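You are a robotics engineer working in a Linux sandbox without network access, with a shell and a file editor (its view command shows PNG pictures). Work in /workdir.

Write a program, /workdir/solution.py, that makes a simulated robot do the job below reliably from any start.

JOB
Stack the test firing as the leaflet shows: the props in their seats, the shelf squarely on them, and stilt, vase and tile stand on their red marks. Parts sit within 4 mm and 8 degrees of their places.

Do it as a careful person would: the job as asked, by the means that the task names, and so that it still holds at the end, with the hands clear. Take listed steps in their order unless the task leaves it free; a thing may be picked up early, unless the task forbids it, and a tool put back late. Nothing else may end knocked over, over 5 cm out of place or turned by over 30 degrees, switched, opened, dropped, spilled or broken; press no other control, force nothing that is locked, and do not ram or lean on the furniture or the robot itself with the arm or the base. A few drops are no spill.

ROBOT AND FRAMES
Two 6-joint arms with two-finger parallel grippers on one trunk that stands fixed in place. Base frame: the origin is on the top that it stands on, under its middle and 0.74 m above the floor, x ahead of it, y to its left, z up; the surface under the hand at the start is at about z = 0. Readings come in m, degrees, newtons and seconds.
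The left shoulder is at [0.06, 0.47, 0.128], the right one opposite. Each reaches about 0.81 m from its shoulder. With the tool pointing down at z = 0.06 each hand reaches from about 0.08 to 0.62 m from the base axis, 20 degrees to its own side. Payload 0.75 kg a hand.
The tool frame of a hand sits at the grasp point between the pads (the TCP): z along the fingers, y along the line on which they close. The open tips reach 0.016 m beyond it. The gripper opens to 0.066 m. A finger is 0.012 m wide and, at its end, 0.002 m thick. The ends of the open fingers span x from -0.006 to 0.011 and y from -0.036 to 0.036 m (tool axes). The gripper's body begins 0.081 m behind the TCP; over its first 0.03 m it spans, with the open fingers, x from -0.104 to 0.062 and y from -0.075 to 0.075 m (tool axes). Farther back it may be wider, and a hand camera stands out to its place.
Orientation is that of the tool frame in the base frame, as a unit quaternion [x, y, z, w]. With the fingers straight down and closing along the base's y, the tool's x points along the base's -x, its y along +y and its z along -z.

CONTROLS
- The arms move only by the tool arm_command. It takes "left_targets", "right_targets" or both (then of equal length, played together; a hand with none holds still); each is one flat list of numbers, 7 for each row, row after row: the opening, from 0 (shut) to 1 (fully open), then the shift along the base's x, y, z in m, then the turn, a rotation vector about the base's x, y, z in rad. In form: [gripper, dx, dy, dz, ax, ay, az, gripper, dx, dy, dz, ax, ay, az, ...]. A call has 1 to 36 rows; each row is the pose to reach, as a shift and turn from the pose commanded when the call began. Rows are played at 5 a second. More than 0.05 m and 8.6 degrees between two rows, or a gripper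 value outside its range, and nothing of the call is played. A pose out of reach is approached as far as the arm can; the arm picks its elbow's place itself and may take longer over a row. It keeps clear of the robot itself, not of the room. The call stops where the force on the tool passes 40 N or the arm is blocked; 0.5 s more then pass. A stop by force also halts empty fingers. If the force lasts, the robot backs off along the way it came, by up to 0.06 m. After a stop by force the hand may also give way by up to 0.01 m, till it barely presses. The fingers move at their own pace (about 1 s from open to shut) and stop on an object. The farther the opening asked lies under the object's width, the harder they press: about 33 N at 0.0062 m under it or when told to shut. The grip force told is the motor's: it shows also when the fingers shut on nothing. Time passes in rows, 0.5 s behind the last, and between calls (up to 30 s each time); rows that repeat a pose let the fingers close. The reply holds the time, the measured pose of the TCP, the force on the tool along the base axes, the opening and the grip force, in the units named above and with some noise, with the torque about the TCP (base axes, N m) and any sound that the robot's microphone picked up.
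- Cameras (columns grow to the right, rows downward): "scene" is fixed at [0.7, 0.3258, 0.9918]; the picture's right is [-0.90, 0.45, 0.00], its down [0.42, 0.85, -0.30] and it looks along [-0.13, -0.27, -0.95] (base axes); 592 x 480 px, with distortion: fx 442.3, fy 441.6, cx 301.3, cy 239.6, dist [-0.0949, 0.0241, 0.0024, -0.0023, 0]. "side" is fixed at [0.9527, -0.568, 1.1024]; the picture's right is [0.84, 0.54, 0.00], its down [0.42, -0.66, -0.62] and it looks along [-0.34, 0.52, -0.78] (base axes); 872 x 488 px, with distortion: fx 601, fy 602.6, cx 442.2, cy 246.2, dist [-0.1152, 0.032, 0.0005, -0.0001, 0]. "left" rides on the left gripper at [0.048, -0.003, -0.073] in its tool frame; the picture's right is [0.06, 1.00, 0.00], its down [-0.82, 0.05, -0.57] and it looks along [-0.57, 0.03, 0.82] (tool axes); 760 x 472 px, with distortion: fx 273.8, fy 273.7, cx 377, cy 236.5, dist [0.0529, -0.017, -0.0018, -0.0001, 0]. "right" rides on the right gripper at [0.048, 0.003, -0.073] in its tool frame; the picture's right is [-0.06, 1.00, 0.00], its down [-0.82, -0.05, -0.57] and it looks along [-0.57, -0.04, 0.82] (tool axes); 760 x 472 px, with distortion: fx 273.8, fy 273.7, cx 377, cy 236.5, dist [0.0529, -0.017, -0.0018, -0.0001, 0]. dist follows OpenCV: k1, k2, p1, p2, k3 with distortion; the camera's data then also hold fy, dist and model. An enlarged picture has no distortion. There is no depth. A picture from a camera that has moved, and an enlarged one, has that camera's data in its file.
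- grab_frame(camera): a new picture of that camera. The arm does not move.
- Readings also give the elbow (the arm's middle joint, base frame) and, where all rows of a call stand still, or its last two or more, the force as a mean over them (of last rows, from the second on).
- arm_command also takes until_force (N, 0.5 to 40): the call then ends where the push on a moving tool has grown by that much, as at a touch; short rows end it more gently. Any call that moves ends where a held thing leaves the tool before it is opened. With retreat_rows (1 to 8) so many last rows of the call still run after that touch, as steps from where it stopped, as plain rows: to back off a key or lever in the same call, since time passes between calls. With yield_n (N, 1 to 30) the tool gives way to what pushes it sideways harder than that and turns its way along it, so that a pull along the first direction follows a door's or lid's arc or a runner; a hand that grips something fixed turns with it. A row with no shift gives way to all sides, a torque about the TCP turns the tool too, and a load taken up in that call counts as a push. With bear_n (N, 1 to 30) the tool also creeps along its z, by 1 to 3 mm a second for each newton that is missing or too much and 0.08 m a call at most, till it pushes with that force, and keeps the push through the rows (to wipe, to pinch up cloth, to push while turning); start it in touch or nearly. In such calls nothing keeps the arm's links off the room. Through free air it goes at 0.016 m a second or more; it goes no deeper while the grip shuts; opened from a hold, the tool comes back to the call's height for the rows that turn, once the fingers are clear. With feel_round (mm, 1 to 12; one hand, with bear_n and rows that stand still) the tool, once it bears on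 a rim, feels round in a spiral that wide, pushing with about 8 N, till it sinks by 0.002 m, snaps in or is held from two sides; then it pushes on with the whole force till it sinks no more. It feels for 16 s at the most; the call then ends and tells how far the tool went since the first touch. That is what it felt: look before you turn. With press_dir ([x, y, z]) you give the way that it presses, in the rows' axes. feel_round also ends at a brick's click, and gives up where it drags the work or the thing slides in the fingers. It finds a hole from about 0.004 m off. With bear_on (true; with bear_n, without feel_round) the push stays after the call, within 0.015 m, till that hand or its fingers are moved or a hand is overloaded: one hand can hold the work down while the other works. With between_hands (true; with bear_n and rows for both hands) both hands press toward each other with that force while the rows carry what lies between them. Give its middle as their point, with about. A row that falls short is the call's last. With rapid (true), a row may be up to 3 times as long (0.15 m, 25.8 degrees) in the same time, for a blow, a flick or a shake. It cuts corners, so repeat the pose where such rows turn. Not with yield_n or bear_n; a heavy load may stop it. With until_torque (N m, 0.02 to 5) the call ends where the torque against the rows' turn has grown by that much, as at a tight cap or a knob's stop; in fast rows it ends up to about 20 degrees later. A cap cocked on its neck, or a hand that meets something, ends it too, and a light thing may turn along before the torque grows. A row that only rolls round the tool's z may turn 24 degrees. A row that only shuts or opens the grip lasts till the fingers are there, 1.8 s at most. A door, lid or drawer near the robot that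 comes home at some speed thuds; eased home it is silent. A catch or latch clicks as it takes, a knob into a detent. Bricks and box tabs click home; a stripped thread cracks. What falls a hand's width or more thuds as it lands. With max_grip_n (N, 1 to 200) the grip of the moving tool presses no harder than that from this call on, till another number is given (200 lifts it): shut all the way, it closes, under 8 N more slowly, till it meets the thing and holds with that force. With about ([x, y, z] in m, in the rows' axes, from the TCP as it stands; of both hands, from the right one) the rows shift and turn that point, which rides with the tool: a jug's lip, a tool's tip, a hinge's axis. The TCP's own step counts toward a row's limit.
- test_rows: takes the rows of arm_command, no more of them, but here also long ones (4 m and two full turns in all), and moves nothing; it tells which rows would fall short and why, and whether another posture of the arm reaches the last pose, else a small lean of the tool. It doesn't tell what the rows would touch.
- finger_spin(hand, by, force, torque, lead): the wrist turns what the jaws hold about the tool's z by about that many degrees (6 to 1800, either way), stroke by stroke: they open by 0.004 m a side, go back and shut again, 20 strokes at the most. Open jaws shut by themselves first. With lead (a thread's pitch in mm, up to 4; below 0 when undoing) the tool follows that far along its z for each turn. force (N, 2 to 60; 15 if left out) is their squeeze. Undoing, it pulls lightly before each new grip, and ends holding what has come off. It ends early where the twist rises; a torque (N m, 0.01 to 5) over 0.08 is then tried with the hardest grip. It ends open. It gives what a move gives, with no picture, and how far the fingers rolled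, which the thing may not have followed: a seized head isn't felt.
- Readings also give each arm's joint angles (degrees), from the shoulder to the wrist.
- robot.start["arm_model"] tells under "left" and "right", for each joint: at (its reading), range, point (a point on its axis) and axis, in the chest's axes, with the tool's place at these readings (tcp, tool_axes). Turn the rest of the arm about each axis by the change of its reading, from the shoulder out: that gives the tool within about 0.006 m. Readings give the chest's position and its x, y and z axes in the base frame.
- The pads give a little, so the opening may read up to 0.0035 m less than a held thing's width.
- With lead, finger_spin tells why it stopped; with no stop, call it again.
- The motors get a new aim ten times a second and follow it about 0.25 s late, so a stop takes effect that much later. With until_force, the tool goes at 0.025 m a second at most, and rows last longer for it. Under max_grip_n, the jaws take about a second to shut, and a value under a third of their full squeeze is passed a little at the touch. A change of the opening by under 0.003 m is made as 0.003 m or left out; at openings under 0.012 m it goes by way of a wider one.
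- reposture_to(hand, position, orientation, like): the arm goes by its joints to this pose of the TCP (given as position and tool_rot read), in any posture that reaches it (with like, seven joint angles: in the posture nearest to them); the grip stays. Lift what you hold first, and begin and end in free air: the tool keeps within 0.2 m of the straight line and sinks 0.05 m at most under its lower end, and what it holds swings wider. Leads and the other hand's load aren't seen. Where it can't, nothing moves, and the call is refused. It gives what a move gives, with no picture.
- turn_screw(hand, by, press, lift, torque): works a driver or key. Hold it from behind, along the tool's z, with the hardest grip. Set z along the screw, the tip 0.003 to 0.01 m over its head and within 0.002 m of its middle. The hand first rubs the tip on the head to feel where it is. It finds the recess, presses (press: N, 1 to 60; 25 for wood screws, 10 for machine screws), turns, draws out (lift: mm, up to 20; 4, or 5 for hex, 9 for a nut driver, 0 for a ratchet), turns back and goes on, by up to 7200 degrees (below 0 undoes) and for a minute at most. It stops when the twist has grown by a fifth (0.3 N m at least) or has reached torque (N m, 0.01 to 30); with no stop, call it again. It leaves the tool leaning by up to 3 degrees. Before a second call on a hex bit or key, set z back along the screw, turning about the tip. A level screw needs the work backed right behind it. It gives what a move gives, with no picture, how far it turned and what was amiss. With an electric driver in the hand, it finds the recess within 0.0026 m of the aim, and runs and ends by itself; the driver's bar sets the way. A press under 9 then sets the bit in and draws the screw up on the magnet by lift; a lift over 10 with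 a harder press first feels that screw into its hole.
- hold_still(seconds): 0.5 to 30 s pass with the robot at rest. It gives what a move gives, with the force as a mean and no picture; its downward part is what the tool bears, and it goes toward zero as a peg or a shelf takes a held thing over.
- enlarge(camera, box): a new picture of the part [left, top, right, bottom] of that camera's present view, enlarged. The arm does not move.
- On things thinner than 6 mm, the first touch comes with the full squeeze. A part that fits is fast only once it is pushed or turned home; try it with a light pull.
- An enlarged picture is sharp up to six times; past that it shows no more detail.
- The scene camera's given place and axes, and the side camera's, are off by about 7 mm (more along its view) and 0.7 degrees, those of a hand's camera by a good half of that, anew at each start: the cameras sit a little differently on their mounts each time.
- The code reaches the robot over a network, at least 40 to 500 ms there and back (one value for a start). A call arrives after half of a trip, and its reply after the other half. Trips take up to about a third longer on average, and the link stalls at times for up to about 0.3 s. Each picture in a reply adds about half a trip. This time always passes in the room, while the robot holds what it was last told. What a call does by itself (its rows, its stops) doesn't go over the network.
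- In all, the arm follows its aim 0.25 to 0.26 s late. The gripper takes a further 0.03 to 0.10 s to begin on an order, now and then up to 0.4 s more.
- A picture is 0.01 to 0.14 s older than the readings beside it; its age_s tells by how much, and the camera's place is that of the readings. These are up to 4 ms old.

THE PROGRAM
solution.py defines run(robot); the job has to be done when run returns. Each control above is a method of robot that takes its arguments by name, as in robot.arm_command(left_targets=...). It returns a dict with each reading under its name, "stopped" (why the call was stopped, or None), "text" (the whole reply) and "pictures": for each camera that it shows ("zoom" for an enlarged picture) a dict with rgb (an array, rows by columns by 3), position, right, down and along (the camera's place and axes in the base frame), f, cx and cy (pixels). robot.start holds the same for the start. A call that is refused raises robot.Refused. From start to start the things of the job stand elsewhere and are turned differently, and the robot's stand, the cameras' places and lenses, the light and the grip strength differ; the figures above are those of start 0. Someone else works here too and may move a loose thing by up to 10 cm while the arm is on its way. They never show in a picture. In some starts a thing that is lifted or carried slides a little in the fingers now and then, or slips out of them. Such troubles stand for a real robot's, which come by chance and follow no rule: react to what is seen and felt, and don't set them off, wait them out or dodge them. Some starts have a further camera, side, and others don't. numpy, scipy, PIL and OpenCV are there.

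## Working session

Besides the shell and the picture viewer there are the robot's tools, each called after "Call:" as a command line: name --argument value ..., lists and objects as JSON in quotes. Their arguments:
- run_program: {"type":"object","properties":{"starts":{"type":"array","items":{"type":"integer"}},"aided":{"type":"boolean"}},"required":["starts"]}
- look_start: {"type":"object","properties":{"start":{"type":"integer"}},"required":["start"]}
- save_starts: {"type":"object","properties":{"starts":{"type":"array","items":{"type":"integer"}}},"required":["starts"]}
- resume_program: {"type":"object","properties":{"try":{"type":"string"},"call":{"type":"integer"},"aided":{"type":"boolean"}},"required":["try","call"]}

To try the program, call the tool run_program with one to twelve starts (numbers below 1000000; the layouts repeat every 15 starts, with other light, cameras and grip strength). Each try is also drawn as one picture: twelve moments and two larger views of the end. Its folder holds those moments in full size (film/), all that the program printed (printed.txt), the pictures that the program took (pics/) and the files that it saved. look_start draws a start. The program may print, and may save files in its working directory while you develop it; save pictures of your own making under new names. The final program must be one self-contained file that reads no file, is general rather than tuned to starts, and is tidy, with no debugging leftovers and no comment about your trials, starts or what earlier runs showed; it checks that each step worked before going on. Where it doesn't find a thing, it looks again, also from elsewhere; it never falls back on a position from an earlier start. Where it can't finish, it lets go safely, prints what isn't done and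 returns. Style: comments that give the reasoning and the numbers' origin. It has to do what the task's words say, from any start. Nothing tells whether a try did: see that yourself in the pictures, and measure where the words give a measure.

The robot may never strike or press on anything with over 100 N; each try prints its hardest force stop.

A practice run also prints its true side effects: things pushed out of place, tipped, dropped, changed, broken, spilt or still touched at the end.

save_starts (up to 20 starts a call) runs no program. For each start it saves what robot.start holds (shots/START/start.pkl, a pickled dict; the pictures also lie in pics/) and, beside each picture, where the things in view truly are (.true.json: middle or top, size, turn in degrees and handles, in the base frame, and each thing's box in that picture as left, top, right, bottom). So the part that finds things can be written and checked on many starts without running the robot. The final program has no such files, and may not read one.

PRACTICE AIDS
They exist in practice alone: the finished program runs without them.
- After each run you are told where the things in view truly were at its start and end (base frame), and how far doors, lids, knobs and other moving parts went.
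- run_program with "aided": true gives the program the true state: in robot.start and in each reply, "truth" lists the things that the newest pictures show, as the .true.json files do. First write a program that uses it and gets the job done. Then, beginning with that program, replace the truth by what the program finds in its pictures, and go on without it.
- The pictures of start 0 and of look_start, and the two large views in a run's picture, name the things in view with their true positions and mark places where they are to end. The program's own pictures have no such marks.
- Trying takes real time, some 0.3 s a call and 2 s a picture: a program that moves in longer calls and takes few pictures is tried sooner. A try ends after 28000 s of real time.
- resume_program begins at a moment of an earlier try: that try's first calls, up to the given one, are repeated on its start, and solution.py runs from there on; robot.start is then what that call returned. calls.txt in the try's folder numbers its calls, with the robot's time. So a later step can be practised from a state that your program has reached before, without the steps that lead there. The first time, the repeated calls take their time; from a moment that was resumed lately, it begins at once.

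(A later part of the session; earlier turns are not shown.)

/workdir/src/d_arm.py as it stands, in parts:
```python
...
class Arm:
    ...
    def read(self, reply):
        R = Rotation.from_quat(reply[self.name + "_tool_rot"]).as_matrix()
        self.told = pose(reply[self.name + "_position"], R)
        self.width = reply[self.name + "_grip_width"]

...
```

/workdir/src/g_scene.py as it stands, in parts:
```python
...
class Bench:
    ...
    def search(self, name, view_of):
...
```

```bash
cd /workdir && cat dev/trace.py dev/pt.py dev/sum.py dev/mk.sh && ls runs | tail -20
```

```text
# development only: tracing
import traceback,zlib,sys
AIDED=[0]; LOG=[]; OUT=open('trace.txt','w')
def say(*a): print(*a,file=OUT,flush=True)
def _pack(p): return {**p,'rgb':cv2.imencode('.jpg',p['rgb'][...,::-1],[1,93])[1]}
class Spy:
    def __init__(s,r): s.r=r; s.start=r.start; s.Refused=r.Refused; s.last=r.start; s.n=0; s.t=0; s.truth=None; s.pics={}
    def watch(s):
        old=s.__dict__.setdefault('old',{})
        for n in {t['name'] for t in s.truth}:
            now=[t for t in s.truth if t['name']==n]; seen=old.setdefault(n,[])
            for t in now:
                c=np.array(t['centre'])
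                if not seen or min(norm(c-x) for x in seen)>0.003:
                    if s.t>20 and not (FOCUS[0] and FOCUS[0].rides and NAMES[n]==FOCUS[0].name.split()[-1]): say(f"  TRUE-MOVE {n} {c} yaw {t['yaw']} tilt {t['tilt']} t {s.t:.0f}")
                    seen.append(c)
    def __getattr__(s,k):
        f=getattr(s.r,k)
        def g(**kw):
            s.last=f(**kw); s.n+=1; s.t=s.last.get('time',s.t)
            s.pics.update(s.last.get('pictures') or {})
            if 'left_wrist_force' in s.last: s.read=s.last
            if s.last.get('truth'): s.truth=truth_list(s.last); s.watch()
            if s.last.get('stopped'): say('STOPPED',s.last['text'][:300])
            return s.last
        return g
def true_of(h,thing):
    spy=h.robot; s=[t for t in truth_list(spy.start) if t['name']=='kiln floor slab'][0]
    T=pose((*s['centre'][:2],0.012))@inv(h.bench.named('slab')[0].T)@thing.T; m=apply(T,thing.shape.middle)
    ts=[t for t in spy.truth or [] if NAMES[t['name']]==thing.name.split()[-1]]
    if not ts: return ''
    t=min(ts,key=lambda t:norm(t['centre']-m))
    return f"e {((m-t['centre'])/MM).round(1)} {wrap(yaw_of(T)-(t['yaw']-90)*DEG,thing.shape.period or 1e-9)/DEG:.1f} tl {t.get('tilt')}"
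GOAL=[None]
def extra(h):
    if not (h.held and GOAL[0]): return ''
    b=[t for t in h.bench.named('shelf','stand','stilt') if not t.rides and norm(t.p-GOAL[0]()[:3,3])<0.06]
    return f"off {(step_between(GOAL[0](),h.held.T)/U).round(1)}"+(f" B {true_of(h,max(b,key=lambda t:t.p[2]))}" if b else '')
_look=Hand.look
def look(h,*a,**k):
    st=dict(n=h.robot.n+1,hand=h.name,error=h.error.copy(),cov=h.error_cov.copy(),q=h.q.copy(),width=h.width,mount=h.mount,sought=h.bench.things.index(a[0]) if a else None,grasp=h.grasp,gs=h.grip_share,gripped=h.gripped,things=[(t.name,t.T.copy(),t.doubt,t.rides) for t in h.bench.things])
    before=h.tool; g0=h.grasp; t0=time.process_time(); fit=None
    try:
        fit=_look(h,*a,**k); return fit
    finally:
        st['pic']=_pack(h.robot.pics[h.name]); st['above']=_pack(h.robot.pics['zoom']) if k.get('from_above') else None; st['scam']=h.bench.camera; st['truth']=h.robot.truth; LOG.append(st)
        f=h.held or FOCUS[0]
        say(f"  look#{len(LOG)-1} t{h.robot.t:.0f} {h.name[0]} sh {fit.share if fit else 0:.2f}{' 2V %d %.2f'%fit.match(h.held,1) if fit and len(fit.views)>1 else ' 1V' if k.get('from_above') else ''} corr {step_between(before,h.tool)/U} cpu {time.process_time()-t0:.1f}",
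            f"| {f.name} {f.points} {f.share:.2f} {true_of(h,f) if AIDED[0] else ''}" if f else '', extra(h) if AIDED[0] else '', f"DG {(step_between(g0,h.grasp)/U).round(1)}" if h.held and size_of(step_between(g0,h.grasp))>1.2*MM else '',
            'LOW '+' '.join(f'{t.name}:{t.points}:{t.share:.2f}' for t in low) if (low:=[t for t in h.bench.watched if t.points>=20 and t.share<0.45 and t.name!='leaflet' and not h.bench.covered(t)]) else '')
Hand.look=look; FOCUS=[None]
def traced(cls,name,text):
    f=getattr(cls,name)
    def g(s,*a,**k):
        pre=text(s,*a,**k)
        if isinstance(pre,str): say(pre)
        r=f(s,*a,**k)
        if callable(pre): say(pre())
        return r
    setattr(cls,name,g)
def force(h): return np.array(h.robot.read[h.name+'_wrist_force'])
traced(Hand,'slide',lambda h,T,*a,**k:(lambda d=step_between(h.tool,T)/U,g=h.grasp if h.held else pose():f"  slide {d[:3].round(1)} miss {(step_between(T@g,h.tool@g)/U).round(1)} Fz {force(h)[2]}"))
traced(Hand,'travel',lambda h,q,*a,**k:(lambda:f"  travel {h.name} {q/DEG} miss {step_between(h.forward(q),h.told)/U} w {h.width/MM:.1f} F {force(h)}"))
traced(Hand,'set_fingers',lambda h,w:(lambda T=h.told:f"  fingers {w/MM:.0f} -> {h.width/MM:.1f} moved {step_between(T,h.told)/U} F {force(h)}"))
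def _c(c,*a,**k):
    GOAL[0]=None; trip=c.trip; thing=FOCUS[0]=trip.thing; r=c.hand.robot
    return f"CARRY {thing.name} {trip.hand.name} cost {trip.cost:.1f} tilt {np.degrees(np.arctan2(-trip.grip.T[2,0],-trip.grip.T[2,2])):.0f} w {trip.grip.width/MM:.0f} call {r.n} t {r.t:.0f}"
traced(Carry,'run',_c)
traced(Hand,'find_mount',lambda h:(lambda:f'  mount {h.name} {h.mount_share:.2f}'))
traced(Arm,'press',lambda h,by:(lambda z=h.told[2,3]:f'  press {(h.told[2,3]-z)/MM:.1f} Fz {force(h)[2]}'))
traced(Carry,'put',lambda c,goal,*a,**k:GOAL.__setitem__(0,goal) or f' PUT call {c.hand.robot.n}')
SC=[]
def _s(b):
    rec=dict(things=[(t.name,t.T.copy()) for t in b.things],camera=b.camera); t0=time.process_time()
    def after():
        rec.update(pic=_pack(b.robot.pics['scene']),zooms=[_pack(dict(rgb=v.picture.rgb,f=v.picture.f[0],cx=v.picture.centre[0],cy=v.picture.centre[1])) for _,v in b.zooms[:8]],truth=b.robot.truth,after=[(t.name,t.T.copy()) for t in b.things]); SC.append(rec)
        S=inv(b.named('slab')[0].T); old=rec['things']
        ch=[t for t in b.watched if not any(n==t.name and norm(T[:3,3]-t.p)<0.003 for n,T in old)]
        near=[t for t in b.named(*PARTS) if norm(apply(S,t.p)[:2])<0.1]
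        return f"SURVEY#{len(SC)-1} cpu {time.process_time()-t0:.0f} z{len(b.zooms)} missing {b.missing} new {[t.name for t in ch] if len(old)>1 else ''} "+' '.join(f"{t.name[:5]}{(apply(S,t.p)[:2]/MM).round(1)}" for t in near)
    return after
traced(Bench,'survey',_s)
_T=Trouble.__init__
def _t(s,*a): _T(s,*a); say('TROUBLE',*a)
Trouble.__init__=_t
_run=run
def run(robot):
    AIDED[0]='truth' in robot.start; spy=Spy(robot); t0=time.time()
    try: _run(spy)
    except Exception: traceback.print_exc(limit=-4,file=sys.stdout)
    finally:
        pickle.dump(LOG,open('looks.pkl','wb')); pickle.dump(SC,open('scenes.pkl','wb')); print(f'looks {len(LOG)} real {time.time()-t0:.0f} cpu {time.process_time():.0f}')
# compact view of a carry: pt.py RUN_startN k   (k-th carry)
import sys,re
for arg in sys.argv[1:]:
    run,k=arg.split(':'); p=re.split(r'(?=CARRY )',open(f'/workdir/runs/{run}/trace.txt').read())[1:][int(k)]
    print(p.split('\n')[0]); pre=''
    for l in p.split('\n')[1:]:
        l=re.sub(r'\[ ','[',re.sub(r' +',' ',l))
        if 'press' in l: pre+=' P'+l.split('Fz')[1]
        elif 'slide' in l: m=re.search(r'slide \[(.*?)\].*Fz (.*)',l); pre=' dz %s F%s'%(m[1].split()[2],m[2])
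        elif 'look#' in l:
            m=re.search(r'look(#\d+) \S+ \w sh (\S+)( \dV)?.*\| \D+ (\d+ \S+)(.*)',l)
            if m and ('off' in l or len(sys.argv)==2): print(m[1],m[2],(m[3] or '').strip(),m[4],re.sub(r'(off \[\S+ \S+ \S+)[^]]*\]',r'\1]',re.sub(r'\] \S+ tl',']tl',m[5]))[:90],pre)
            pre=''
        elif 'fingers' in l: print(re.search(r'fingers \S+ -> \S+',l)[0])
        elif re.search('TROUBLE|TRUE',l): print(l[:100])
# summary of runs: true end errors (from the last survey's truth where aided), troubles, tries
import sys,re,glob,pickle,numpy as np
for d in sorted(sum((glob.glob(f'/workdir/runs/{a}*') for a in sys.argv[1:]),[]),key=lambda s:(s[:17],int(s.split('start')[1]))):
    try: T=open(d+'/trace.txt').read()
    except: continue
    parts=re.split(r'(?=CARRY )',T)[1:]; out=[]
    for p in parts:
        m=re.match(r'CARRY (\w+)(?: tile)? (\w)\w+ cost \S+ tilt (\S+)',p); put=p.split(' PUT')[1] if ' PUT' in p else ''
        out.append(f"{m[1][:5]}{m[2].upper()}{m[3]}:{len(re.findall('look#',put))}"+('v' if ' 2V' in put else '')+('!' if 'TROUBLE' in p else '')+('D' if 'DG' in p else ''))
    print(d.split('/')[-1],' '.join(out))
    for l in re.findall(r'(?:TROUBLE|STOPPED|TRUE-MOVE).*',T): print('    ',l[:150])
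#!/bin/bash
# mk.sh extra files...: solution.py = src + extras
cd /workdir; cat src/*.py "$@" > solution.py; python -c "import ast;ast.parse(open('/workdir/solution.py').read())"
030_start1
030_start2
030_start3
030_start4
030_start5
030_start6
030_start7
030_start8
031_start2
031_start7
032_start0
032_start1
032_start10
032_start3
032_start4
032_start6
033_start20
033_start23
033_start29
033_start36
```

```bash
cd /workdir && python dev/sum.py 033 2>&1 | head -80
```

```text
033_start20 stiltL0:4v bowlL10:4v propR20:4 propL10:8D propR30:24v propR30:7 shelfL10:5v vaseR40:4v standR50:5v greenL30:5v blueR60:5v
     TRUE-MOVE tile stand [0.48 0.09 0.12] yaw 90.0 tilt 0 t 774
033_start23 stiltL0:7 bowlL10:5v propR20:4 propL-20:8v propR30:17vD propR30:8 shelfL-10:4v vaseR40:6v standR50:11v greenR60:7v blueR60:6v
033_start29 stiltL-10:4v bowlL-10:4v propR20:4 propL20:6 propR30:13vD propR30:7v shelfL-10:6vD vaseR40:6v standR50:0! standR50:4v greenR70:5v blueR60:10v
     STOPPED time: 639.4
     TROUBLE the right arm stopped: stopped in row 7 (right hand): the held thing left the tool; the commanded pose is now the measured one
     TRUE-MOVE tile stand [0.47 0.09 0.12] yaw 90.0 tilt 0 t 824
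033_start36 stiltL0:4 bowlL-10:36!
     TROUBLE the bowl is not between the fingers
     TROUBLE the stilt is nowhere in sight
     TROUBLE the stilt is nowhere in sight
     TROUBLE the stilt is nowhere in sight
     TROUBLE the stilt is nowhere in sight
     TROUBLE the stilt is nowhere in sight
     TROUBLE the stilt is nowhere in sight
     TROUBLE the stilt is nowhere in sight
     TROUBLE the stilt is nowhere in sight
     TROUBLE the stilt is nowhere in sight
```

```bash
cd /workdir && python dev/pt.py 033_start20:4 033_start23:4 033_start29:4 033_start20:3 033_start20:5 033_start23:3 033_start23:5 033_start29:5 | cut -c1-170
```

```text
CARRY prop right cost 0.4 tilt 30 w 25 call 165 t 292
fingers 43 -> 43.5
fingers 0 -> 24.3
#41 0.86 2V 96 0.97  e [-0. 0.5 -0.4]tl 0 off [-2. 1.5 26.6]   dz 22. F-3.3
#42 0.80 2V 97 0.93  e [0.1 0.6 -0. ]tl 0 off [0.1 -0.3 10.]   dz -15.6 F1.6
#43 0.78 2V 78 0.96  e [-0.5 0.7 -0.2]tl 0 off [-0.4 0.8 -0.2]   dz -10. F5.6 P 6.2
#44 0.82 2V 96 0.98  e [0.2 0.2 0.1]tl 1 off [0. -1. 11.1]   dz -1.6 F-0.4
#45 0.81 2V 97 0.94  e [0.1 0.3 -0.5]tl 0 off [0.3 1.6 2.5]   dz -11.1 F5.5 P 7.0
#46 0.81 2V 96 0.97  e [-0.6 -0. -0.2]tl 1 off [-1.8 -0. 9.8]   dz -9.9 F0.4
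#47 0.80 2V 97 0.96  e [0.3 1. -0.5]tl 1 off [0.4 -1. 7.5]   dz -5.1 F1.3
#48 0.79 2V 95 0.94  e [0.2 0.8 -0.7]tl 0 off [-0.5 1. 1.3]   dz -7.5 F2.8 P 2.1
#49 0.82 2V 96 0.97  e [0.4 0.8 -0.7]tl 1 off [-1.6 -0.3 9.3]   dz -7.8 F0.8
#50 0.82 2V 96 0.95  e [-0.3 0.3 -0.6]tl 0 off [0.8 0.4 13.4]   dz -10.1 F1.8
#51 0.79 2V 96 0.92  e [0.1 0.2 -0.1]tl 0 off [0.4 0.5 0.9]   dz -13.4 F2.0 P 2.0
#52 0.82 2V 96 0.96  e [-0.1 0.9 0.1]tl 0 off [-0.1 1.2 13.1]   dz -7.7 F1.4
#53 0.81 2V 97 0.95  e [0.3 0.7 -0.6]tl 0 off [-1.6 2. 3.4]   dz -13. F5.8 P 6.4
#54 0.82 2V 96 0.97  e [-0.7 0.8 -0.6]tl 1 off [-0.7 -0.3 11.4]   dz -8.8 F1.7
#55 0.81 2V 96 0.92  e [-0.5 0.4 0.1]tl 0 off [0.6 -0.4 3.1]   dz -11.4 F0.8 P 1.5
#56 0.81 2V 96 0.98  e [0. 0.2 -0.3]tl 1 off [1.8 -0.8 10.7]   dz -10.1 F0.2
#57 0.82 2V 97 0.96  e [-0.7 0.9 -0.7]tl 0 off [-0.7 0.9 10.3]   dz -6.3 F0.3
#58 0.78 2V 96 0.82  e [-0.1 0.6 -0.4]tl 0 off [0. -0.2 2.6]   dz -10.3 F0.4 P 0.2
#59 0.82 2V 96 0.95  e [-0.1 0. -0.2]tl 0 off [-0. 0.2 14.8]   dz -5. F1.9
#60 0.79 1V 95 0.84  e [0. -0.2 0. ]tl 0 off [0.1 0. 2.]   dz -14.8 F1.6 P 2.7
#61 0.83 2V 96 0.97  e [0. 0.8 0.2]tl 1 off [-1. 2.2 13.2]   dz -7.6 F2.8
#62 0.82 2V 96 0.96  e [0.1 0.5 -0.2]tl 0 off [-0.9 0.6 12.8]   dz -8. F1.7
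#63 0.78 2V 78 0.91  e [-0.7 0.4 -0.3]tl 0 off [-0.6 0.6 -0.3]   dz -12.8 F1.4 P 3.9
fingers 43 -> 43.2
CARRY prop right cost 0.4 tilt 30 w 25 call 177 t 349
fingers 43 -> 43.4
fingers 0 -> 24.1
#45 0.90 2V 98 0.77  e [0.3 1. 0.7]tl 0 off [-3.8 0.8 23.7]   dz 22. F-3.8
#46 0.86 2V 95 0.67  e [-0.1 0.7 -0.4]tl 1 off [1. -0.2 8.6]   dz -12.7 F2.0
#47 0.85 2V 93 0.53  e [0.4 1.7 -0.2]tl 1 off [-1.4 3.9 3.8]   dz -8.6 F6.5 P 8.5
#48 0.83 2V 94 0.52  e [-0.1 1.1 -0.4]tl 1 off [-0.1 -0.9 8.6]   dz -3.4 F-0.5
#49 0.86 2V 87 0.64  e [-0.5 0.5 -0.7]tl 2 off [-0.8 -1.5 3.3] DG [2.1 -0.1 -1.1 0.1 2.4 -0. ]   dz -8.6 F2.2 P 4.8
#50 0.89 2V 98 0.71  e [0.4 0.7 -0.2]tl 1 off [-0.5 -0.3 10.8]   dz -6.6 F0.6
#51 0.89 2V 96 0.69  e [-0.5 1.1 -0.4]tl 1 off [-0.4 0.2 1.6]   dz -10.8 F1.4 P 1.8
#52 0.87 2V 98 0.66  e [-0.1 1.1 0.6]tl 1 off [-1.1 0.4 10.6]   dz -10. F1.0
#53 0.87 2V 95 0.75  e [-0.6 -0.5 -0.6]tl 1 off [0.6 -0.7 2.4]   dz -10.6 F2.0 P 5.2
#54 0.88 2V 98 0.72  e [-0.2 0.8 0.2]tl 1 off [-0.1 0.1 11.2]   dz -8.2 F0.2
#55 0.84 2V 98 0.68  e [0. 0.5 -0.6]tl 1 off [1.1 3.8 3.4]   dz -11.2 F-1.1 P 1.2
#56 0.90 2V 98 0.73  e [-0.1 0.8 -0.3]tl 1 off [-1.1 0.9 11.7]   dz -9. F0.8
#57 0.90 2V 96 0.76  e [0.3 0.4 -0.3]tl 1 off [0.4 -0.2 1.8]   dz -11.7 F2.1 P 1.0
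#58 0.88 2V 97 0.68  e [0. 0.2 -0.2]tl 1 off [-1.1 1.6 12.8]   dz -6.8 F-0.2
#59 0.87 2V 98 0.73  e [-0.2 0.8 0.5]tl 0 off [-0.2 -0.1 13.5]   dz -8.1 F1.9
#60 0.86 2V 94 0.69  e [0.4 1. -0.2]tl 0 off [0.6 0.4 0.8]   dz -13.5 F2.6 P 3.6
fingers 43 -> 43.0
CARRY prop right cost 0.4 tilt 30 w 25 call 162 t 306
fingers 43 -> 42.5
fingers 0 -> 24.3
#39 0.87 2V 94 0.96  e [-0.1 0.7 0.2]tl 1 off [-2.3 1.8 25.2]   dz 22. F-4.4
#40 0.82 2V 95 0.97  e [0.3 1. -0.5]tl 0 off [0.3 -0.1 10.5]   dz -14.2 F2.4
#41 0.81 2V 94 0.93  e [0.5 0.5 -0.4]tl 0 off [-3.6 3.5 3.6]   dz -10.5 F5.9 P 6.0
#42 0.83 2V 95 0.93  e [0.4 0.5 -0.5]tl 1 off [-0.7 -1.7 10.5]   dz -6. F1.3
#43 0.83 2V 95 0.94  e [0.4 1.1 -0.3]tl 0 off [0.5 0.2 11.7]   dz -7.3 F1.0
#44 0.82 2V 95 0.91  e [0. 0. -0.8]tl 2 off [-0.9 -2. 3.3] DG [2.1 0.3 -1.1 -0.3 2.9 0.2]   dz -11.7 F3.4 P 5.1
#45 0.84 2V 95 0.94  e [0.1 0.9 0.3]tl 1 off [0.1 -1.6 11.3]   dz -6.1 F1.6
#46 0.83 2V 95 0.96  e [0.1 0.8 0. ]tl 1 off [-0.8 0.9 12.]   dz -4.7 F1.3
#47 0.81 2V 95 0.87  e [-0.3 0.1 -0.6]tl 0 off [0.3 -0.7 2.4] DG [1.7 0.1 -1. -0.1 2.1 0.1]   dz -12. F1.7 P 6.6
#48 0.85 2V 95 0.99  e [-0.2 0.4 -0.2]tl 2 off [1.3 1.1 15.8]   dz -7.7 F2.8
#49 0.84 2V 94 0.97  e [-0.2 0.7 0.2]tl 0 off [-0.2 -0.2 10.2]   dz -10.8 F1.4
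#50 0.81 2V 77 0.94  e [0.3 0.7 -0.4]tl 0 off [1.7 1. -0.3]   dz -10.2 F2.6 P 3.8
fingers 43 -> 42.8
CARRY prop left cost 0.0 tilt 10 w 25 call 119 t 218
fingers 43 -> 42.9
fingers 0 -> 24.0
#30 0.90 1V 101 0.78  e [0.3 -0.7 -0.1]tl 0 off [0.4 0.5 22.9]   dz 22. F-3.2
#31 0.86 1V 100 0.66  e [-0.1 -0.5 0.1]tl 0 off [1. 0.7 12.1]   dz -11.9 F2.4
#32 0.88 1V 99 0.72  e [0.5 -0.6 -1.3]tl 1 off [2.5 1. 2.7] DG [1.7 -0.2 0.9 0.1 2.7 -0. ]   dz -12.1 F9.7 P 10.9
#33 0.90 1V 98 0.85  e [0.5 -0.1 -0.1]tl 1 off [-0.3 -0.4 11.9]   dz -5.9 F1.1
#34 0.88 1V 101 0.77  e [0.7 -1.2 -0.4]tl 0 off [-0.3 -0.3 0.6]   dz -11.9 F1.1
#35 0.87 1V 100 0.70  e [0.4 -0.6 0.6]tl 1 off [1.3 -0.3 13.6]   dz -8.2 F1.7
#36 0.89 1V 83 0.77  e [0.7 -0.9 -1.2]tl 1 off [-0.3 -0.3 -1.2] DG [1.1 -0.2 1.2 -0. 2.2 0. ]   dz -13.6 F-1.8 P -0.6
fingers 43 -> 42.9
CARRY prop right cost 0.4 tilt 30 w 25 call 276 t 442
fingers 43 -> 43.2
fingers 0 -> 24.6
#68 0.92 1V 98 0.97  e [0.2 0.3 0.6]tl 1 off [-1.6 -2. 19.6]   dz 22. F-3.9
#69 0.92 1V 97 0.95  e [-0.1 -0.2 0.9]tl 0 off [2.1 -1. 17.9]   dz -8.6 F2.3
#70 0.93 1V 97 0.98  e [-0.6 0.4 0.2]tl 0 off [0.4 0.4 13.2]   dz -7.1 F1.9
#71 0.89 1V 97 0.94  e [-0.4 0.4 0.3]tl 0 off [-0.4 4.7 4.3]   dz -13.2 F7.1 P 9.1
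#72 0.92 1V 96 0.97  e [-0.3 0. 0.1]tl 1 off [-0.3 0. 15.1]   dz -4.2 F1.1
#73 0.88 1V 81 0.91  e [0.1 -0.1 0.4]tl 0 off [0.2 -0.1 0.4]   dz -15.1 F2.6 P 2.8
fingers 43 -> 43.5
CARRY prop left cost 0.2 tilt -20 w 25 call 133 t 273
fingers 43 -> 43.0
fingers 0 -> 23.8
#34 0.95 2V 118 0.78  e [0.2 0.8 -0.8]tl 1 off [-1. 0.8 21.2]   dz 22. F-3.5
#35 0.96 2V 118 0.83  e [0.2 0.4 -1.1]tl 1 off [0.3 -0.7 11.9]   dz -10.2 F2.3
#36 0.95 2V 114 0.79  e [0.4 0.8 -1.2]tl 1 off [-1.4 -2.4 2.8]   dz -11.9 F7.5 P 10.4
#37 0.95 2V 118 0.78  e [0.8 0.7 -0.7]tl 1 off [-0.1 -0.2 11.3]   dz -7.5 F1.4
#38 0.95 2V 118 0.81  e [0.4 0.3 -1.1]tl 1 off [0.5 0.4 0.9]   dz -11.3 F2.3
#39 0.94 2V 119 0.77  e [-0.1 0.2 -1.3]tl 1 off [-0.2 0.3 10.7]   dz -6.9 F1.7
#40 0.95 2V 118 0.80  e [0.4 0.9 -0.9]tl 1 off [0.5 -0.1 0.1]   dz -10.7 F1.6
fingers 43 -> 42.6
CARRY prop right cost 0.4 tilt 30 w 25 call 260 t 498
fingers 43 -> 43.0
fingers 0 -> 23.6
#65 0.87 1V 97 0.90  e [0.1 0.7 0.2]tl 1 off [-3.1 -0.7 17.2]   dz 22. F-3.7
#66 0.86 1V 96 0.89  e [0.1 0.7 -0.1]tl 0 off [1. -1.4 10.9]   dz -6.3 F1.2
#67 0.87 1V 97 0.91  e [0. 0.4 0.1]tl 0 off [1.1 1.6 17.1]   dz -8.3 F0.6
#68 0.87 1V 96 0.88  e [0.3 0.1 -0.1]tl 0 off [0.4 1.3 12.9]   dz -9. F1.1
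#69 0.82 1V 96 0.74  e [0.2 -0.2 -0.1]tl 1 off [-0.5 4.2 3.9]   dz -12.9 F5.5 P 7.8
#70 0.88 1V 96 0.86  e [0.2 -0.1 0.4]tl 0 off [0.4 1. 12.4]   dz -5.4 F2.5
#71 0.86 1V 78 0.83  e [-0.3 -0.3 0.2]tl 0 off [-0.3 -0.2 0.2]   dz -12.4 F1.1
fingers 43 -> 42.6
CARRY prop right cost 0.4 tilt 30 w 25 call 230 t 410
fingers 43 -> 42.8
fingers 0 -> 23.8
#55 0.94 2V 92 0.96  e [0.1 0.6 0.6]tl 1 off [1.9 -0.3 23.6]   dz 22. F-3.6
#56 0.91 2V 92 0.98  e [0.4 -0.4 0.2]tl 0 off [-0.3 -0.5 10.2]   dz -12.6 F0.3
#57 0.89 2V 92 0.89  e [0.3 0.3 -0.1]tl 1 off [-0.5 2.7 3.9]   dz -10.2 F5.0 P 6.2
#58 0.92 2V 92 0.98  e [0.5 0.3 0.5]tl 0 off [1.5 -0.7 12.5]   dz -5.5 F1.8
#59 0.93 2V 92 1.00  e [0.3 0.4 0. ]tl 0 off [0.4 -0.5 12.]   dz -8.8 F1.4
#60 0.89 1V 93 0.85  e [-0.4 -0.4 0.1]tl 0 off [-0.3 -0.4 1.1]   dz -12. F4.6 P 2.6
fingers 43 -> 42.8
```

```bash
cd /workdir && python - <<'E'
import re
for run,k in (('033_start20',4),('033_start23',4),('033_start29',4)):
    p=re.split(r'(?=CARRY )',open(f'runs/{run}/trace.txt').read())[1:][k].split('\n')
    for i,l in enumerate(p):
        if 'press' in l:
            s=re.sub(r'\s+',' ',p[i-1]); n=re.sub(r'\s+',' ',p[i+1])
            print(s[:80],'|',l.strip(),'|',re.search(r'e \[.*?\]',n)[0],re.search(r'off \[\s*\S+ \S+ \S+',n)[0])
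    print()
E
python dev/pt.py 032_start6:4 | cut -c1-150 | tail -22; python dev/sum.py 032_start6
```

```text
 slide [ -2.7 2. -10. ] miss [ 1.7 -0.1 2.8 0.2 -0.1 -0.1] Fz 5.6 | press -3.2 Fz 6.2 | e [-0.5 0.7 -0.2] off [-0.4 0.8 -0.2
 slide [ -1.2 1. -11.1] miss [ 0.4 1.5 2.9 0.2 -0.1 0.3] Fz 5.5 | press -0.6 Fz 7.0 | e [ 0.1 0.3 -0.5] off [ 0.3 1.6 2.5
 slide [-1.4 0.5 -7.5] miss [ 0.7 1.3 2.7 0.3 -0.5 -0.1] Fz 2.8 | press -1.4 Fz 2.1 | e [ 0.2 0.8 -0.7] off [-0.5 1. 1.3
 slide [ -1.5 -1.3 -13.4] miss [ 0.9 1.1 2.5 0.2 -0.4 0.1] Fz 2.0 | press -1.4 Fz 2.0 | e [ 0.1 0.2 -0.1] off [ 0.4 0.5 0.9
 slide [ -1. -0.8 -13. ] miss [-1. 1.4 3.5 0.3 -0. -0. ] Fz 5.8 | press -0.2 Fz 6.4 | e [ 0.3 0.7 -0.6] off [-1.6 2. 3.4
 slide [ 0.3 -2.7 -11.4] miss [ 1. 2. 3.3 0.3 -0.1 0.1] Fz 0.8 | press -0.3 Fz 1.5 | e [-0.5 0.4 0.1] off [ 0.6 -0.4 3.1
 slide [ 1.3 -2.9 -10.3] miss [-0.5 2.1 2.7 0.5 -0.3 0.2] Fz 0.4 | press 0.1 Fz 0.2 | e [-0.1 0.6 -0.4] off [ 0. -0.2 2.6
 slide [ -1.2 -1.9 -14.8] miss [ 0.6 1.6 4.2 0.3 -0. -0.1] Fz 1.6 | press -1.9 Fz 2.7 | e [ 0. -0.2 0. ] off [ 0.1 0. 2.
 slide [ 0.2 -0.2 -12.8] miss [-0. 0.4 2.4 0.4 -0.1 -0.1] Fz 1.4 | press -2.9 Fz 3.9 | e [-0.7 0.4 -0.3] off [-0.6 0.6 -0.3

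 slide [-3.6 1.4 -8.6] miss [ 1.5 2. 3.7 0.5 -0.6 -0. ] Fz 6.5 | press 0.0 Fz 8.5 | e [ 0.4 1.7 -0.2] off [-1.4 3.9 3.8
 slide [-0.7 -0.2 -8.6] miss [ 0.4 0.7 3.7 0.1 -0.1 -0.2] Fz 2.2 | press -0.2 Fz 4.8 | e [-0.5 0.5 -0.7] off [-0.8 -1.5 3.3
 slide [ 0.3 0.1 -10.8] miss [ 0.3 0.9 3.5 0.4 -0.4 -0. ] Fz 1.4 | press -1.9 Fz 1.8 | e [-0.5 1.1 -0.4] off [-0.4 0.2 1.6
 slide [ 1. -0.2 -10.6] miss [ 1. 0. 3.7 0.3 -0.5 0.1] Fz 2.0 | press -1.5 Fz 5.2 | e [-0.6 -0.5 -0.6] off [ 0.6 -0.7 2.4
 slide [ -0.1 1.8 -11.2] miss [ 0.8 1.8 3.2 0.4 -0. -0. ] Fz -1.1 | press 0.1 Fz 1.2 | e [ 0. 0.5 -0.6] off [ 1.1 3.8 3.4
 slide [ 0.1 -2.9 -11.7] miss [ 1.4 1.6 2.6 0.5 -0. -0.1] Fz 2.1 | press -0.8 Fz 1.0 | e [ 0.3 0.4 -0.3] off [ 0.4 -0.2 1.8
 slide [ 0.1 -1.3 -13.5] miss [ 0.3 0.9 2.7 0.2 -0.1 0. ] Fz 2.6 | press -2.0 Fz 3.6 | e [ 0.4 1. -0.2] off [ 0.6 0.4 0.8

 slide [ -2.8 1.4 -10.5] miss [-0.9 1.2 3.3 0.2 -0. -0.2] Fz 5.9 | press 0.0 Fz 6.0 | e [ 0.5 0.5 -0.4] off [-3.6 3.5 3.6
 slide [ 0.2 -1.1 -11.7] miss [-0.4 0.6 3.4 0.3 0.1 -0. ] Fz 3.4 | press -0.1 Fz 5.1 | e [ 0. 0. -0.8] off [-0.9 -2. 3.3
 slide [ 1.9 -0.7 -12. ] miss [ 0.2 0.4 3. 0.3 -0.3 0. ] Fz 1.7 | press -0.3 Fz 6.6 | e [-0.3 0.1 -0.6] off [ 0.3 -0.7 2.4
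 slide [ 1. 0.7 -10.2] miss [ 0.1 -0.6 1.3 -0.1 -0.1 0. ] Fz 2.6 | press -1.5 Fz 3.8 | e [ 0.3 0.7 -0.4] off [ 1.7 1. -0.3

CARRY prop left cost 0.0 tilt -10 w 25 call 146 t 314
fingers 43 -> 42.6
#31 0.92  107 0.69  e [0.3 0.5 -0. ]tl 0  
#32 0.89  127 0.81  e [-0. 0.4 -0. ]tl 0   dz -20.4 F2.7
fingers 0 -> 24.3
#33 0.89  117 0.80  e [-0. 0.4 -0. ]tl 0   dz 1.5 F-1.2
#34 0.88 1V 116 0.75  e [0.5 0.1 0.1]tl 0 off [0.4 0.1 23.1]   dz 22. F-3.6
#35 0.93 1V 117 0.80  e [0.3 0.6 -0.4]tl 0 off [-0.7 -1.5 11.6]   dz -12.1 F1.0
#36 0.92 1V 116 0.77  e [-0.1 0. -0.3]tl 0 off [1. -0. 12.7]   dz -7.1 F1.4
#37 0.93 1V 117 0.79  e [0.1 -0. 0.3]tl 0 off [0.2 -0.1 12.3]   dz -5.4 F1.7
#38 0.91 1V 116 0.72  e [-0.2 0.3 -0.3]tl 0 off [-0.2 0.4 -0.3]   dz -2.2 F1.1
fingers 43 -> 43.3
#39 0.93  94 0.85  e [-0.5 0.3 -0.8]tl 0   dz 34.5 F-3.3
032_start6 stiltL0:4 bowlL-10:5v propR-20:0! propR-20:4v propL-10:6 propR-30:5v propR-30:13v!
     STOPPED time: 236.1
     TROUBLE the right arm stopped: stopped in row 6 (right hand): the held thing left the tool; the commanded pose is now the measured one
     TROUBLE neither hand can bring the prop to its place
     TROUBLE neither hand can bring the prop to its place
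     TROUBLE neither hand can bring the prop to its place
     TROUBLE neither hand can bring the prop to its place
     TROUBLE neither hand can bring the prop to its place
     TROUBLE neither hand can bring the prop to its place
     TROUBLE neither hand can bring the prop to its place
     TROUBLE neither hand can bring the prop to its place
     TROUBLE neither hand can bring the prop to its place
     TROUBLE neither hand can bring the prop to its place
     TROUBLE neither hand can bring the prop to its place
```

```bash
cd /workdir && python dev/pt.py 032_start6:6 032_start6:5| cut -c1-150 | grep -v TROUBLE | tail -32
```

```text
CARRY prop right cost 0.4 tilt -30 w 25 call 222 t 463
fingers 43 -> 42.9
fingers 0 -> 23.9
#51 0.92 2V 119 0.82  e [0.3 -0.4 -0.8]tl 0 off [-1.9 -0.6 16.2]   dz 22. F-3.6
#52 0.92 2V 118 0.86  e [-0.3 0.4 -0.7]tl 0 off [-1.3 0.4 14.3]   dz -5.3 F0.0
#53 0.92 2V 119 0.83  e [0.3 -0.1 -0.7]tl 0 off [-0.8 -0.1 9.3]   dz -7. F1.9
#54 0.92 2V 118 0.87  e [0.4 0.5 -0.5]tl 0 off [1.5 0.5 14.5]   dz -6.7 F2.0
#55 0.93 2V 119 0.87  e [0.4 0.3 -0.4]tl 0 off [0.4 -0.6 10.6]   dz -9.3 F1.6
#56 0.92 2V 117 0.88  e [0.7 0.1 -0.4]tl 0 off [-0.3 0.3 13.6]   dz -6.4 F2.3
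#57 0.92 2V 120 0.86  e [0.4 -0.4 -1. ]tl 0 off [0.3 -0.3 13.]   dz -5.2 F0.1
#58 0.93 2V 120 0.86  e [0.4 0.4 -0.8]tl 1 off [1.7 1.6 3.2]   dz -6. F3.9
fingers 43 -> 42.9
CARRY prop right cost 0.4 tilt -30 w 25 call 187 t 391
fingers 43 -> 43.3
fingers 0 -> 24.3
#43 0.91 2V 117 0.81  e [-0. 0.4 -0.2]tl 1 off [1.2 -0.6 26.8]   dz 22. F-4.0
#44 0.90 2V 117 0.82  e [-0. 0.2 -0.4]tl 1 off [0. 1.6 12.6]   dz -15.8 F1.6
#45 0.90 2V 116 0.78  e [0. 0.4 -0.9]tl 0 off [-1. -0.5 9.1]   dz -5.6 F2.1
#46 0.88 2V 116 0.80  e [0.2 -0.3 -0.9]tl 0 off [0.2 -0.4 0.1]   dz -2.9 F0.4
fingers 43 -> 42.9
```

```bash
cd /workdir && python dev/pt.py 033_start36:1 | cut -c1-150 | head -24
```

```text
CARRY bowl left cost 0.0 tilt -10 w 57 call 57 t 117
fingers 66 -> 65.8
#12 1.00  143 1.00  e [-0.3 0.6 0. ]tl 0  
#13 0.97  171 1.00  e [-0.3 0.6 0.1]tl 0  
#14 0.97  198 1.00  e [-0.4 0.9 0. ]tl 0   dz -22.4 F2.7
fingers 0 -> 53.2
#15 0.97  201 1.00  e [-0.7 0.6 0. ]tl 0   dz -12.4 F2.5Traceback (most recent call last):
  File "/workdir/dev/pt.py", line 14, in <module>
    elif 'fingers' in l: print(re.search(r'fingers \S+ -> \S+',l)[0])
                               ~~~~~~~~~~~~~~~~~~~~~~~~~~~~~~~~~~^^^
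TypeError: 'NoneType' object is not subscriptable
```

```bash
cd /workdir && python - <<'E'
import re
p=re.split(r'(?=CARRY )',open('runs/033_start36/trace.txt').read())[2].split('\n')
for l in p[:34]: print(re.sub(r'\s+',' ',l)[:190])
E
grep -o "left_grip_width: [0-9.]*" runs/033_start36/calls.txt | head -0; head -c 600 runs/033_start36/calls.txt
```

```text
CARRY bowl left cost 0.0 tilt -10 w 57 call 57 t 117
 fingers 66 -> 65.8 moved [-0.1 0.5 -0.3 0.23 -0. 0.12] F [-1.2 0.8 -0.2]
 travel left [ 11.12 23.98 79.68 6.84 70.8 130.44] miss [ 1.22 1.22 -4.39 0.15 0.22 -0.11] w 65.8 F [-6.9 3. 0.3]
 look#12 t128 l sh 1.00 corr [ 0.06 -0.05 -0.72 0.12 -0.12 -0.01] cpu 0.2 | bowl 143 1.00 e [-0.3 0.6 0. ] 0.0 tl 0 
 travel left [ 10.99 25.56 82.73 7.26 66.35 129.58] miss [-1.23 0.71 -0.03 0.18 0.17 0.32] w 65.8 F [ 1.2 -0.1 1.1]
 look#13 t131 l sh 0.97 corr [-0.1 -0.06 -0.21 0.03 -0.03 -0.03] cpu 0.2 | bowl 171 1.00 e [-0.3 0.6 0.1] 0.0 tl 0 
 slide [ 3.4 -4.1 -22.4] miss [-0.6 -0.8 0.5 -0.1 0.2 0.2] Fz 2.7
 look#14 t134 l sh 0.97 corr [ 0.03 0.14 0.08 0.05 -0.04 -0.02] cpu 0.3 | bowl 198 1.00 e [-0.4 0.9 0. ] 0.0 tl 0 
 slide [ 1.5 -0.9 -12.4] miss [ 0.3 -0.4 -0.3 -0.1 0.2 0.2] Fz 2.5
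 fingers 0 -> 53.2 moved [-0.6 -0.1 -1.7 0.1 -0.06 0.01] F [ 2.8 -0.5 5. ]
 look#15 t138 l sh 0.97 corr [-0.14 0.06 0.28 -0.03 -0.03 -0.02] cpu 0.3 | bowl 201 1.00 e [-0.7 0.6 0. ] 0.0 tl 0 
 slide [ 0. 0. 22.] miss [-1.2 0.5 -1.8 0. 0.1 0.3] Fz -4.0
 PUT call 68
 travel left [ 46.89 34.41 62.02 -7.14 76.54 -139.56] miss [ 0.21 -0.39 0.06 0.12 0.18 -0.13] w 52.0 F [ 0.5 -0.7 2.4]
TROUBLE the bowl is not between the fingers
 press -3.4 Fz 3.1
 press -4.0 Fz 1.9
 press -4.6 Fz 1.5
 press -4.2 Fz 2.2
 press -3.0 Fz 2.0
 press -3.6 Fz 3.2
 press -0.4 Fz 9.0
 press -0.3 Fz 12.5
 press 0.0 Fz 14.4
 press 0.0 Fz 16.3
 fingers 66 -> 66.0 moved [-0.3 -0.7 0.2 -0.12 0.01 0.1 ] F [ 2.1 -1.4 1.7]
 slide [-6.5 1.8 34.3] miss [-1. -1. 0.5 -0.1 -0.1 -0.1] Fz -3.2
 travel left [-17.74 -18.34 107.16 0. 91.18 -17.74] miss [-1.7 -0.9 2.1 0.11 -0.92 0.23] w 66.0 F [4.9 1.3 2.7]
SURVEY#2 cpu 10 z16 missing ['stilt'] new ['bowl'] bowl[15. -3.3]
 travel left [ 22.23 21.5 64.43 2.66 104.16 24.88] miss [ 1.27 -1.19 -5. 0.21 0.49 0.06] w 66.0 F [-8.6 3.3 -3.6]
 look#16 t204 l sh 0.82 corr [ 0.2 0.79 0.2 -0.06 -0.02 0.02] cpu 0.2 | bowl 201 1.00 e [-2.3 3.2 22.2] 0.0 tl 0 LOW bowl:122:0.14
 travel left [31.95 32.84 53.07 -1.2 94.96 33.99] miss [ 1.34 0.35 -0.73 0.13 -0.07 -0.19] w 66.0 F [-7.4 4.6 -2.2]
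 look#17 t211 l sh 0.76 corr [-0.71 -0.44 -0.01 -0.18 0.08 -0.04] cpu 0.3 | bowl 201 1.00 e [-2.3 3.2 22.2] 0.0 tl 0 LOW bowl:94:0.06
 travel left [-17.74 -18.34 107.16 0. 91.18 -17.74] miss [-1.8 -0.2 2.5 -0.11 -0.34 -0.11] w 66.0 F [4.8 0.7 2.8]
1 7.2 s arm_command
2 13.4 s arm_command
3 13.5 s grab_frame
4 16.1 s enlarge
5 16.3 s enlarge
6 16.5 s enlarge
7 20.6 s enlarge
8 20.8 s enlarge
9 21.0 s enlarge
10 22.6 s enlarge
11 23.9 s reposture_to
12 24.0 s enlarge
13 29.9 s arm_command
14 30.0 s grab_frame
15 33.2 s arm_command
16 33.3 s grab_frame
17 40.8 s arm_command
18 41.6 s reposture_to
19 41.7 s enlarge
20 47.5 s arm_command
21 47.8 s grab_frame
22 51.5 s arm_command
23 51.6 s grab_frame
24 58.9 s arm_command
25 61.7 s arm_command
26 68.8 s arm_command
27 69.0 s grab_frame
28 72.0 s arm_command
29 72.1 s grab_frame
30 74.7 s arm
```

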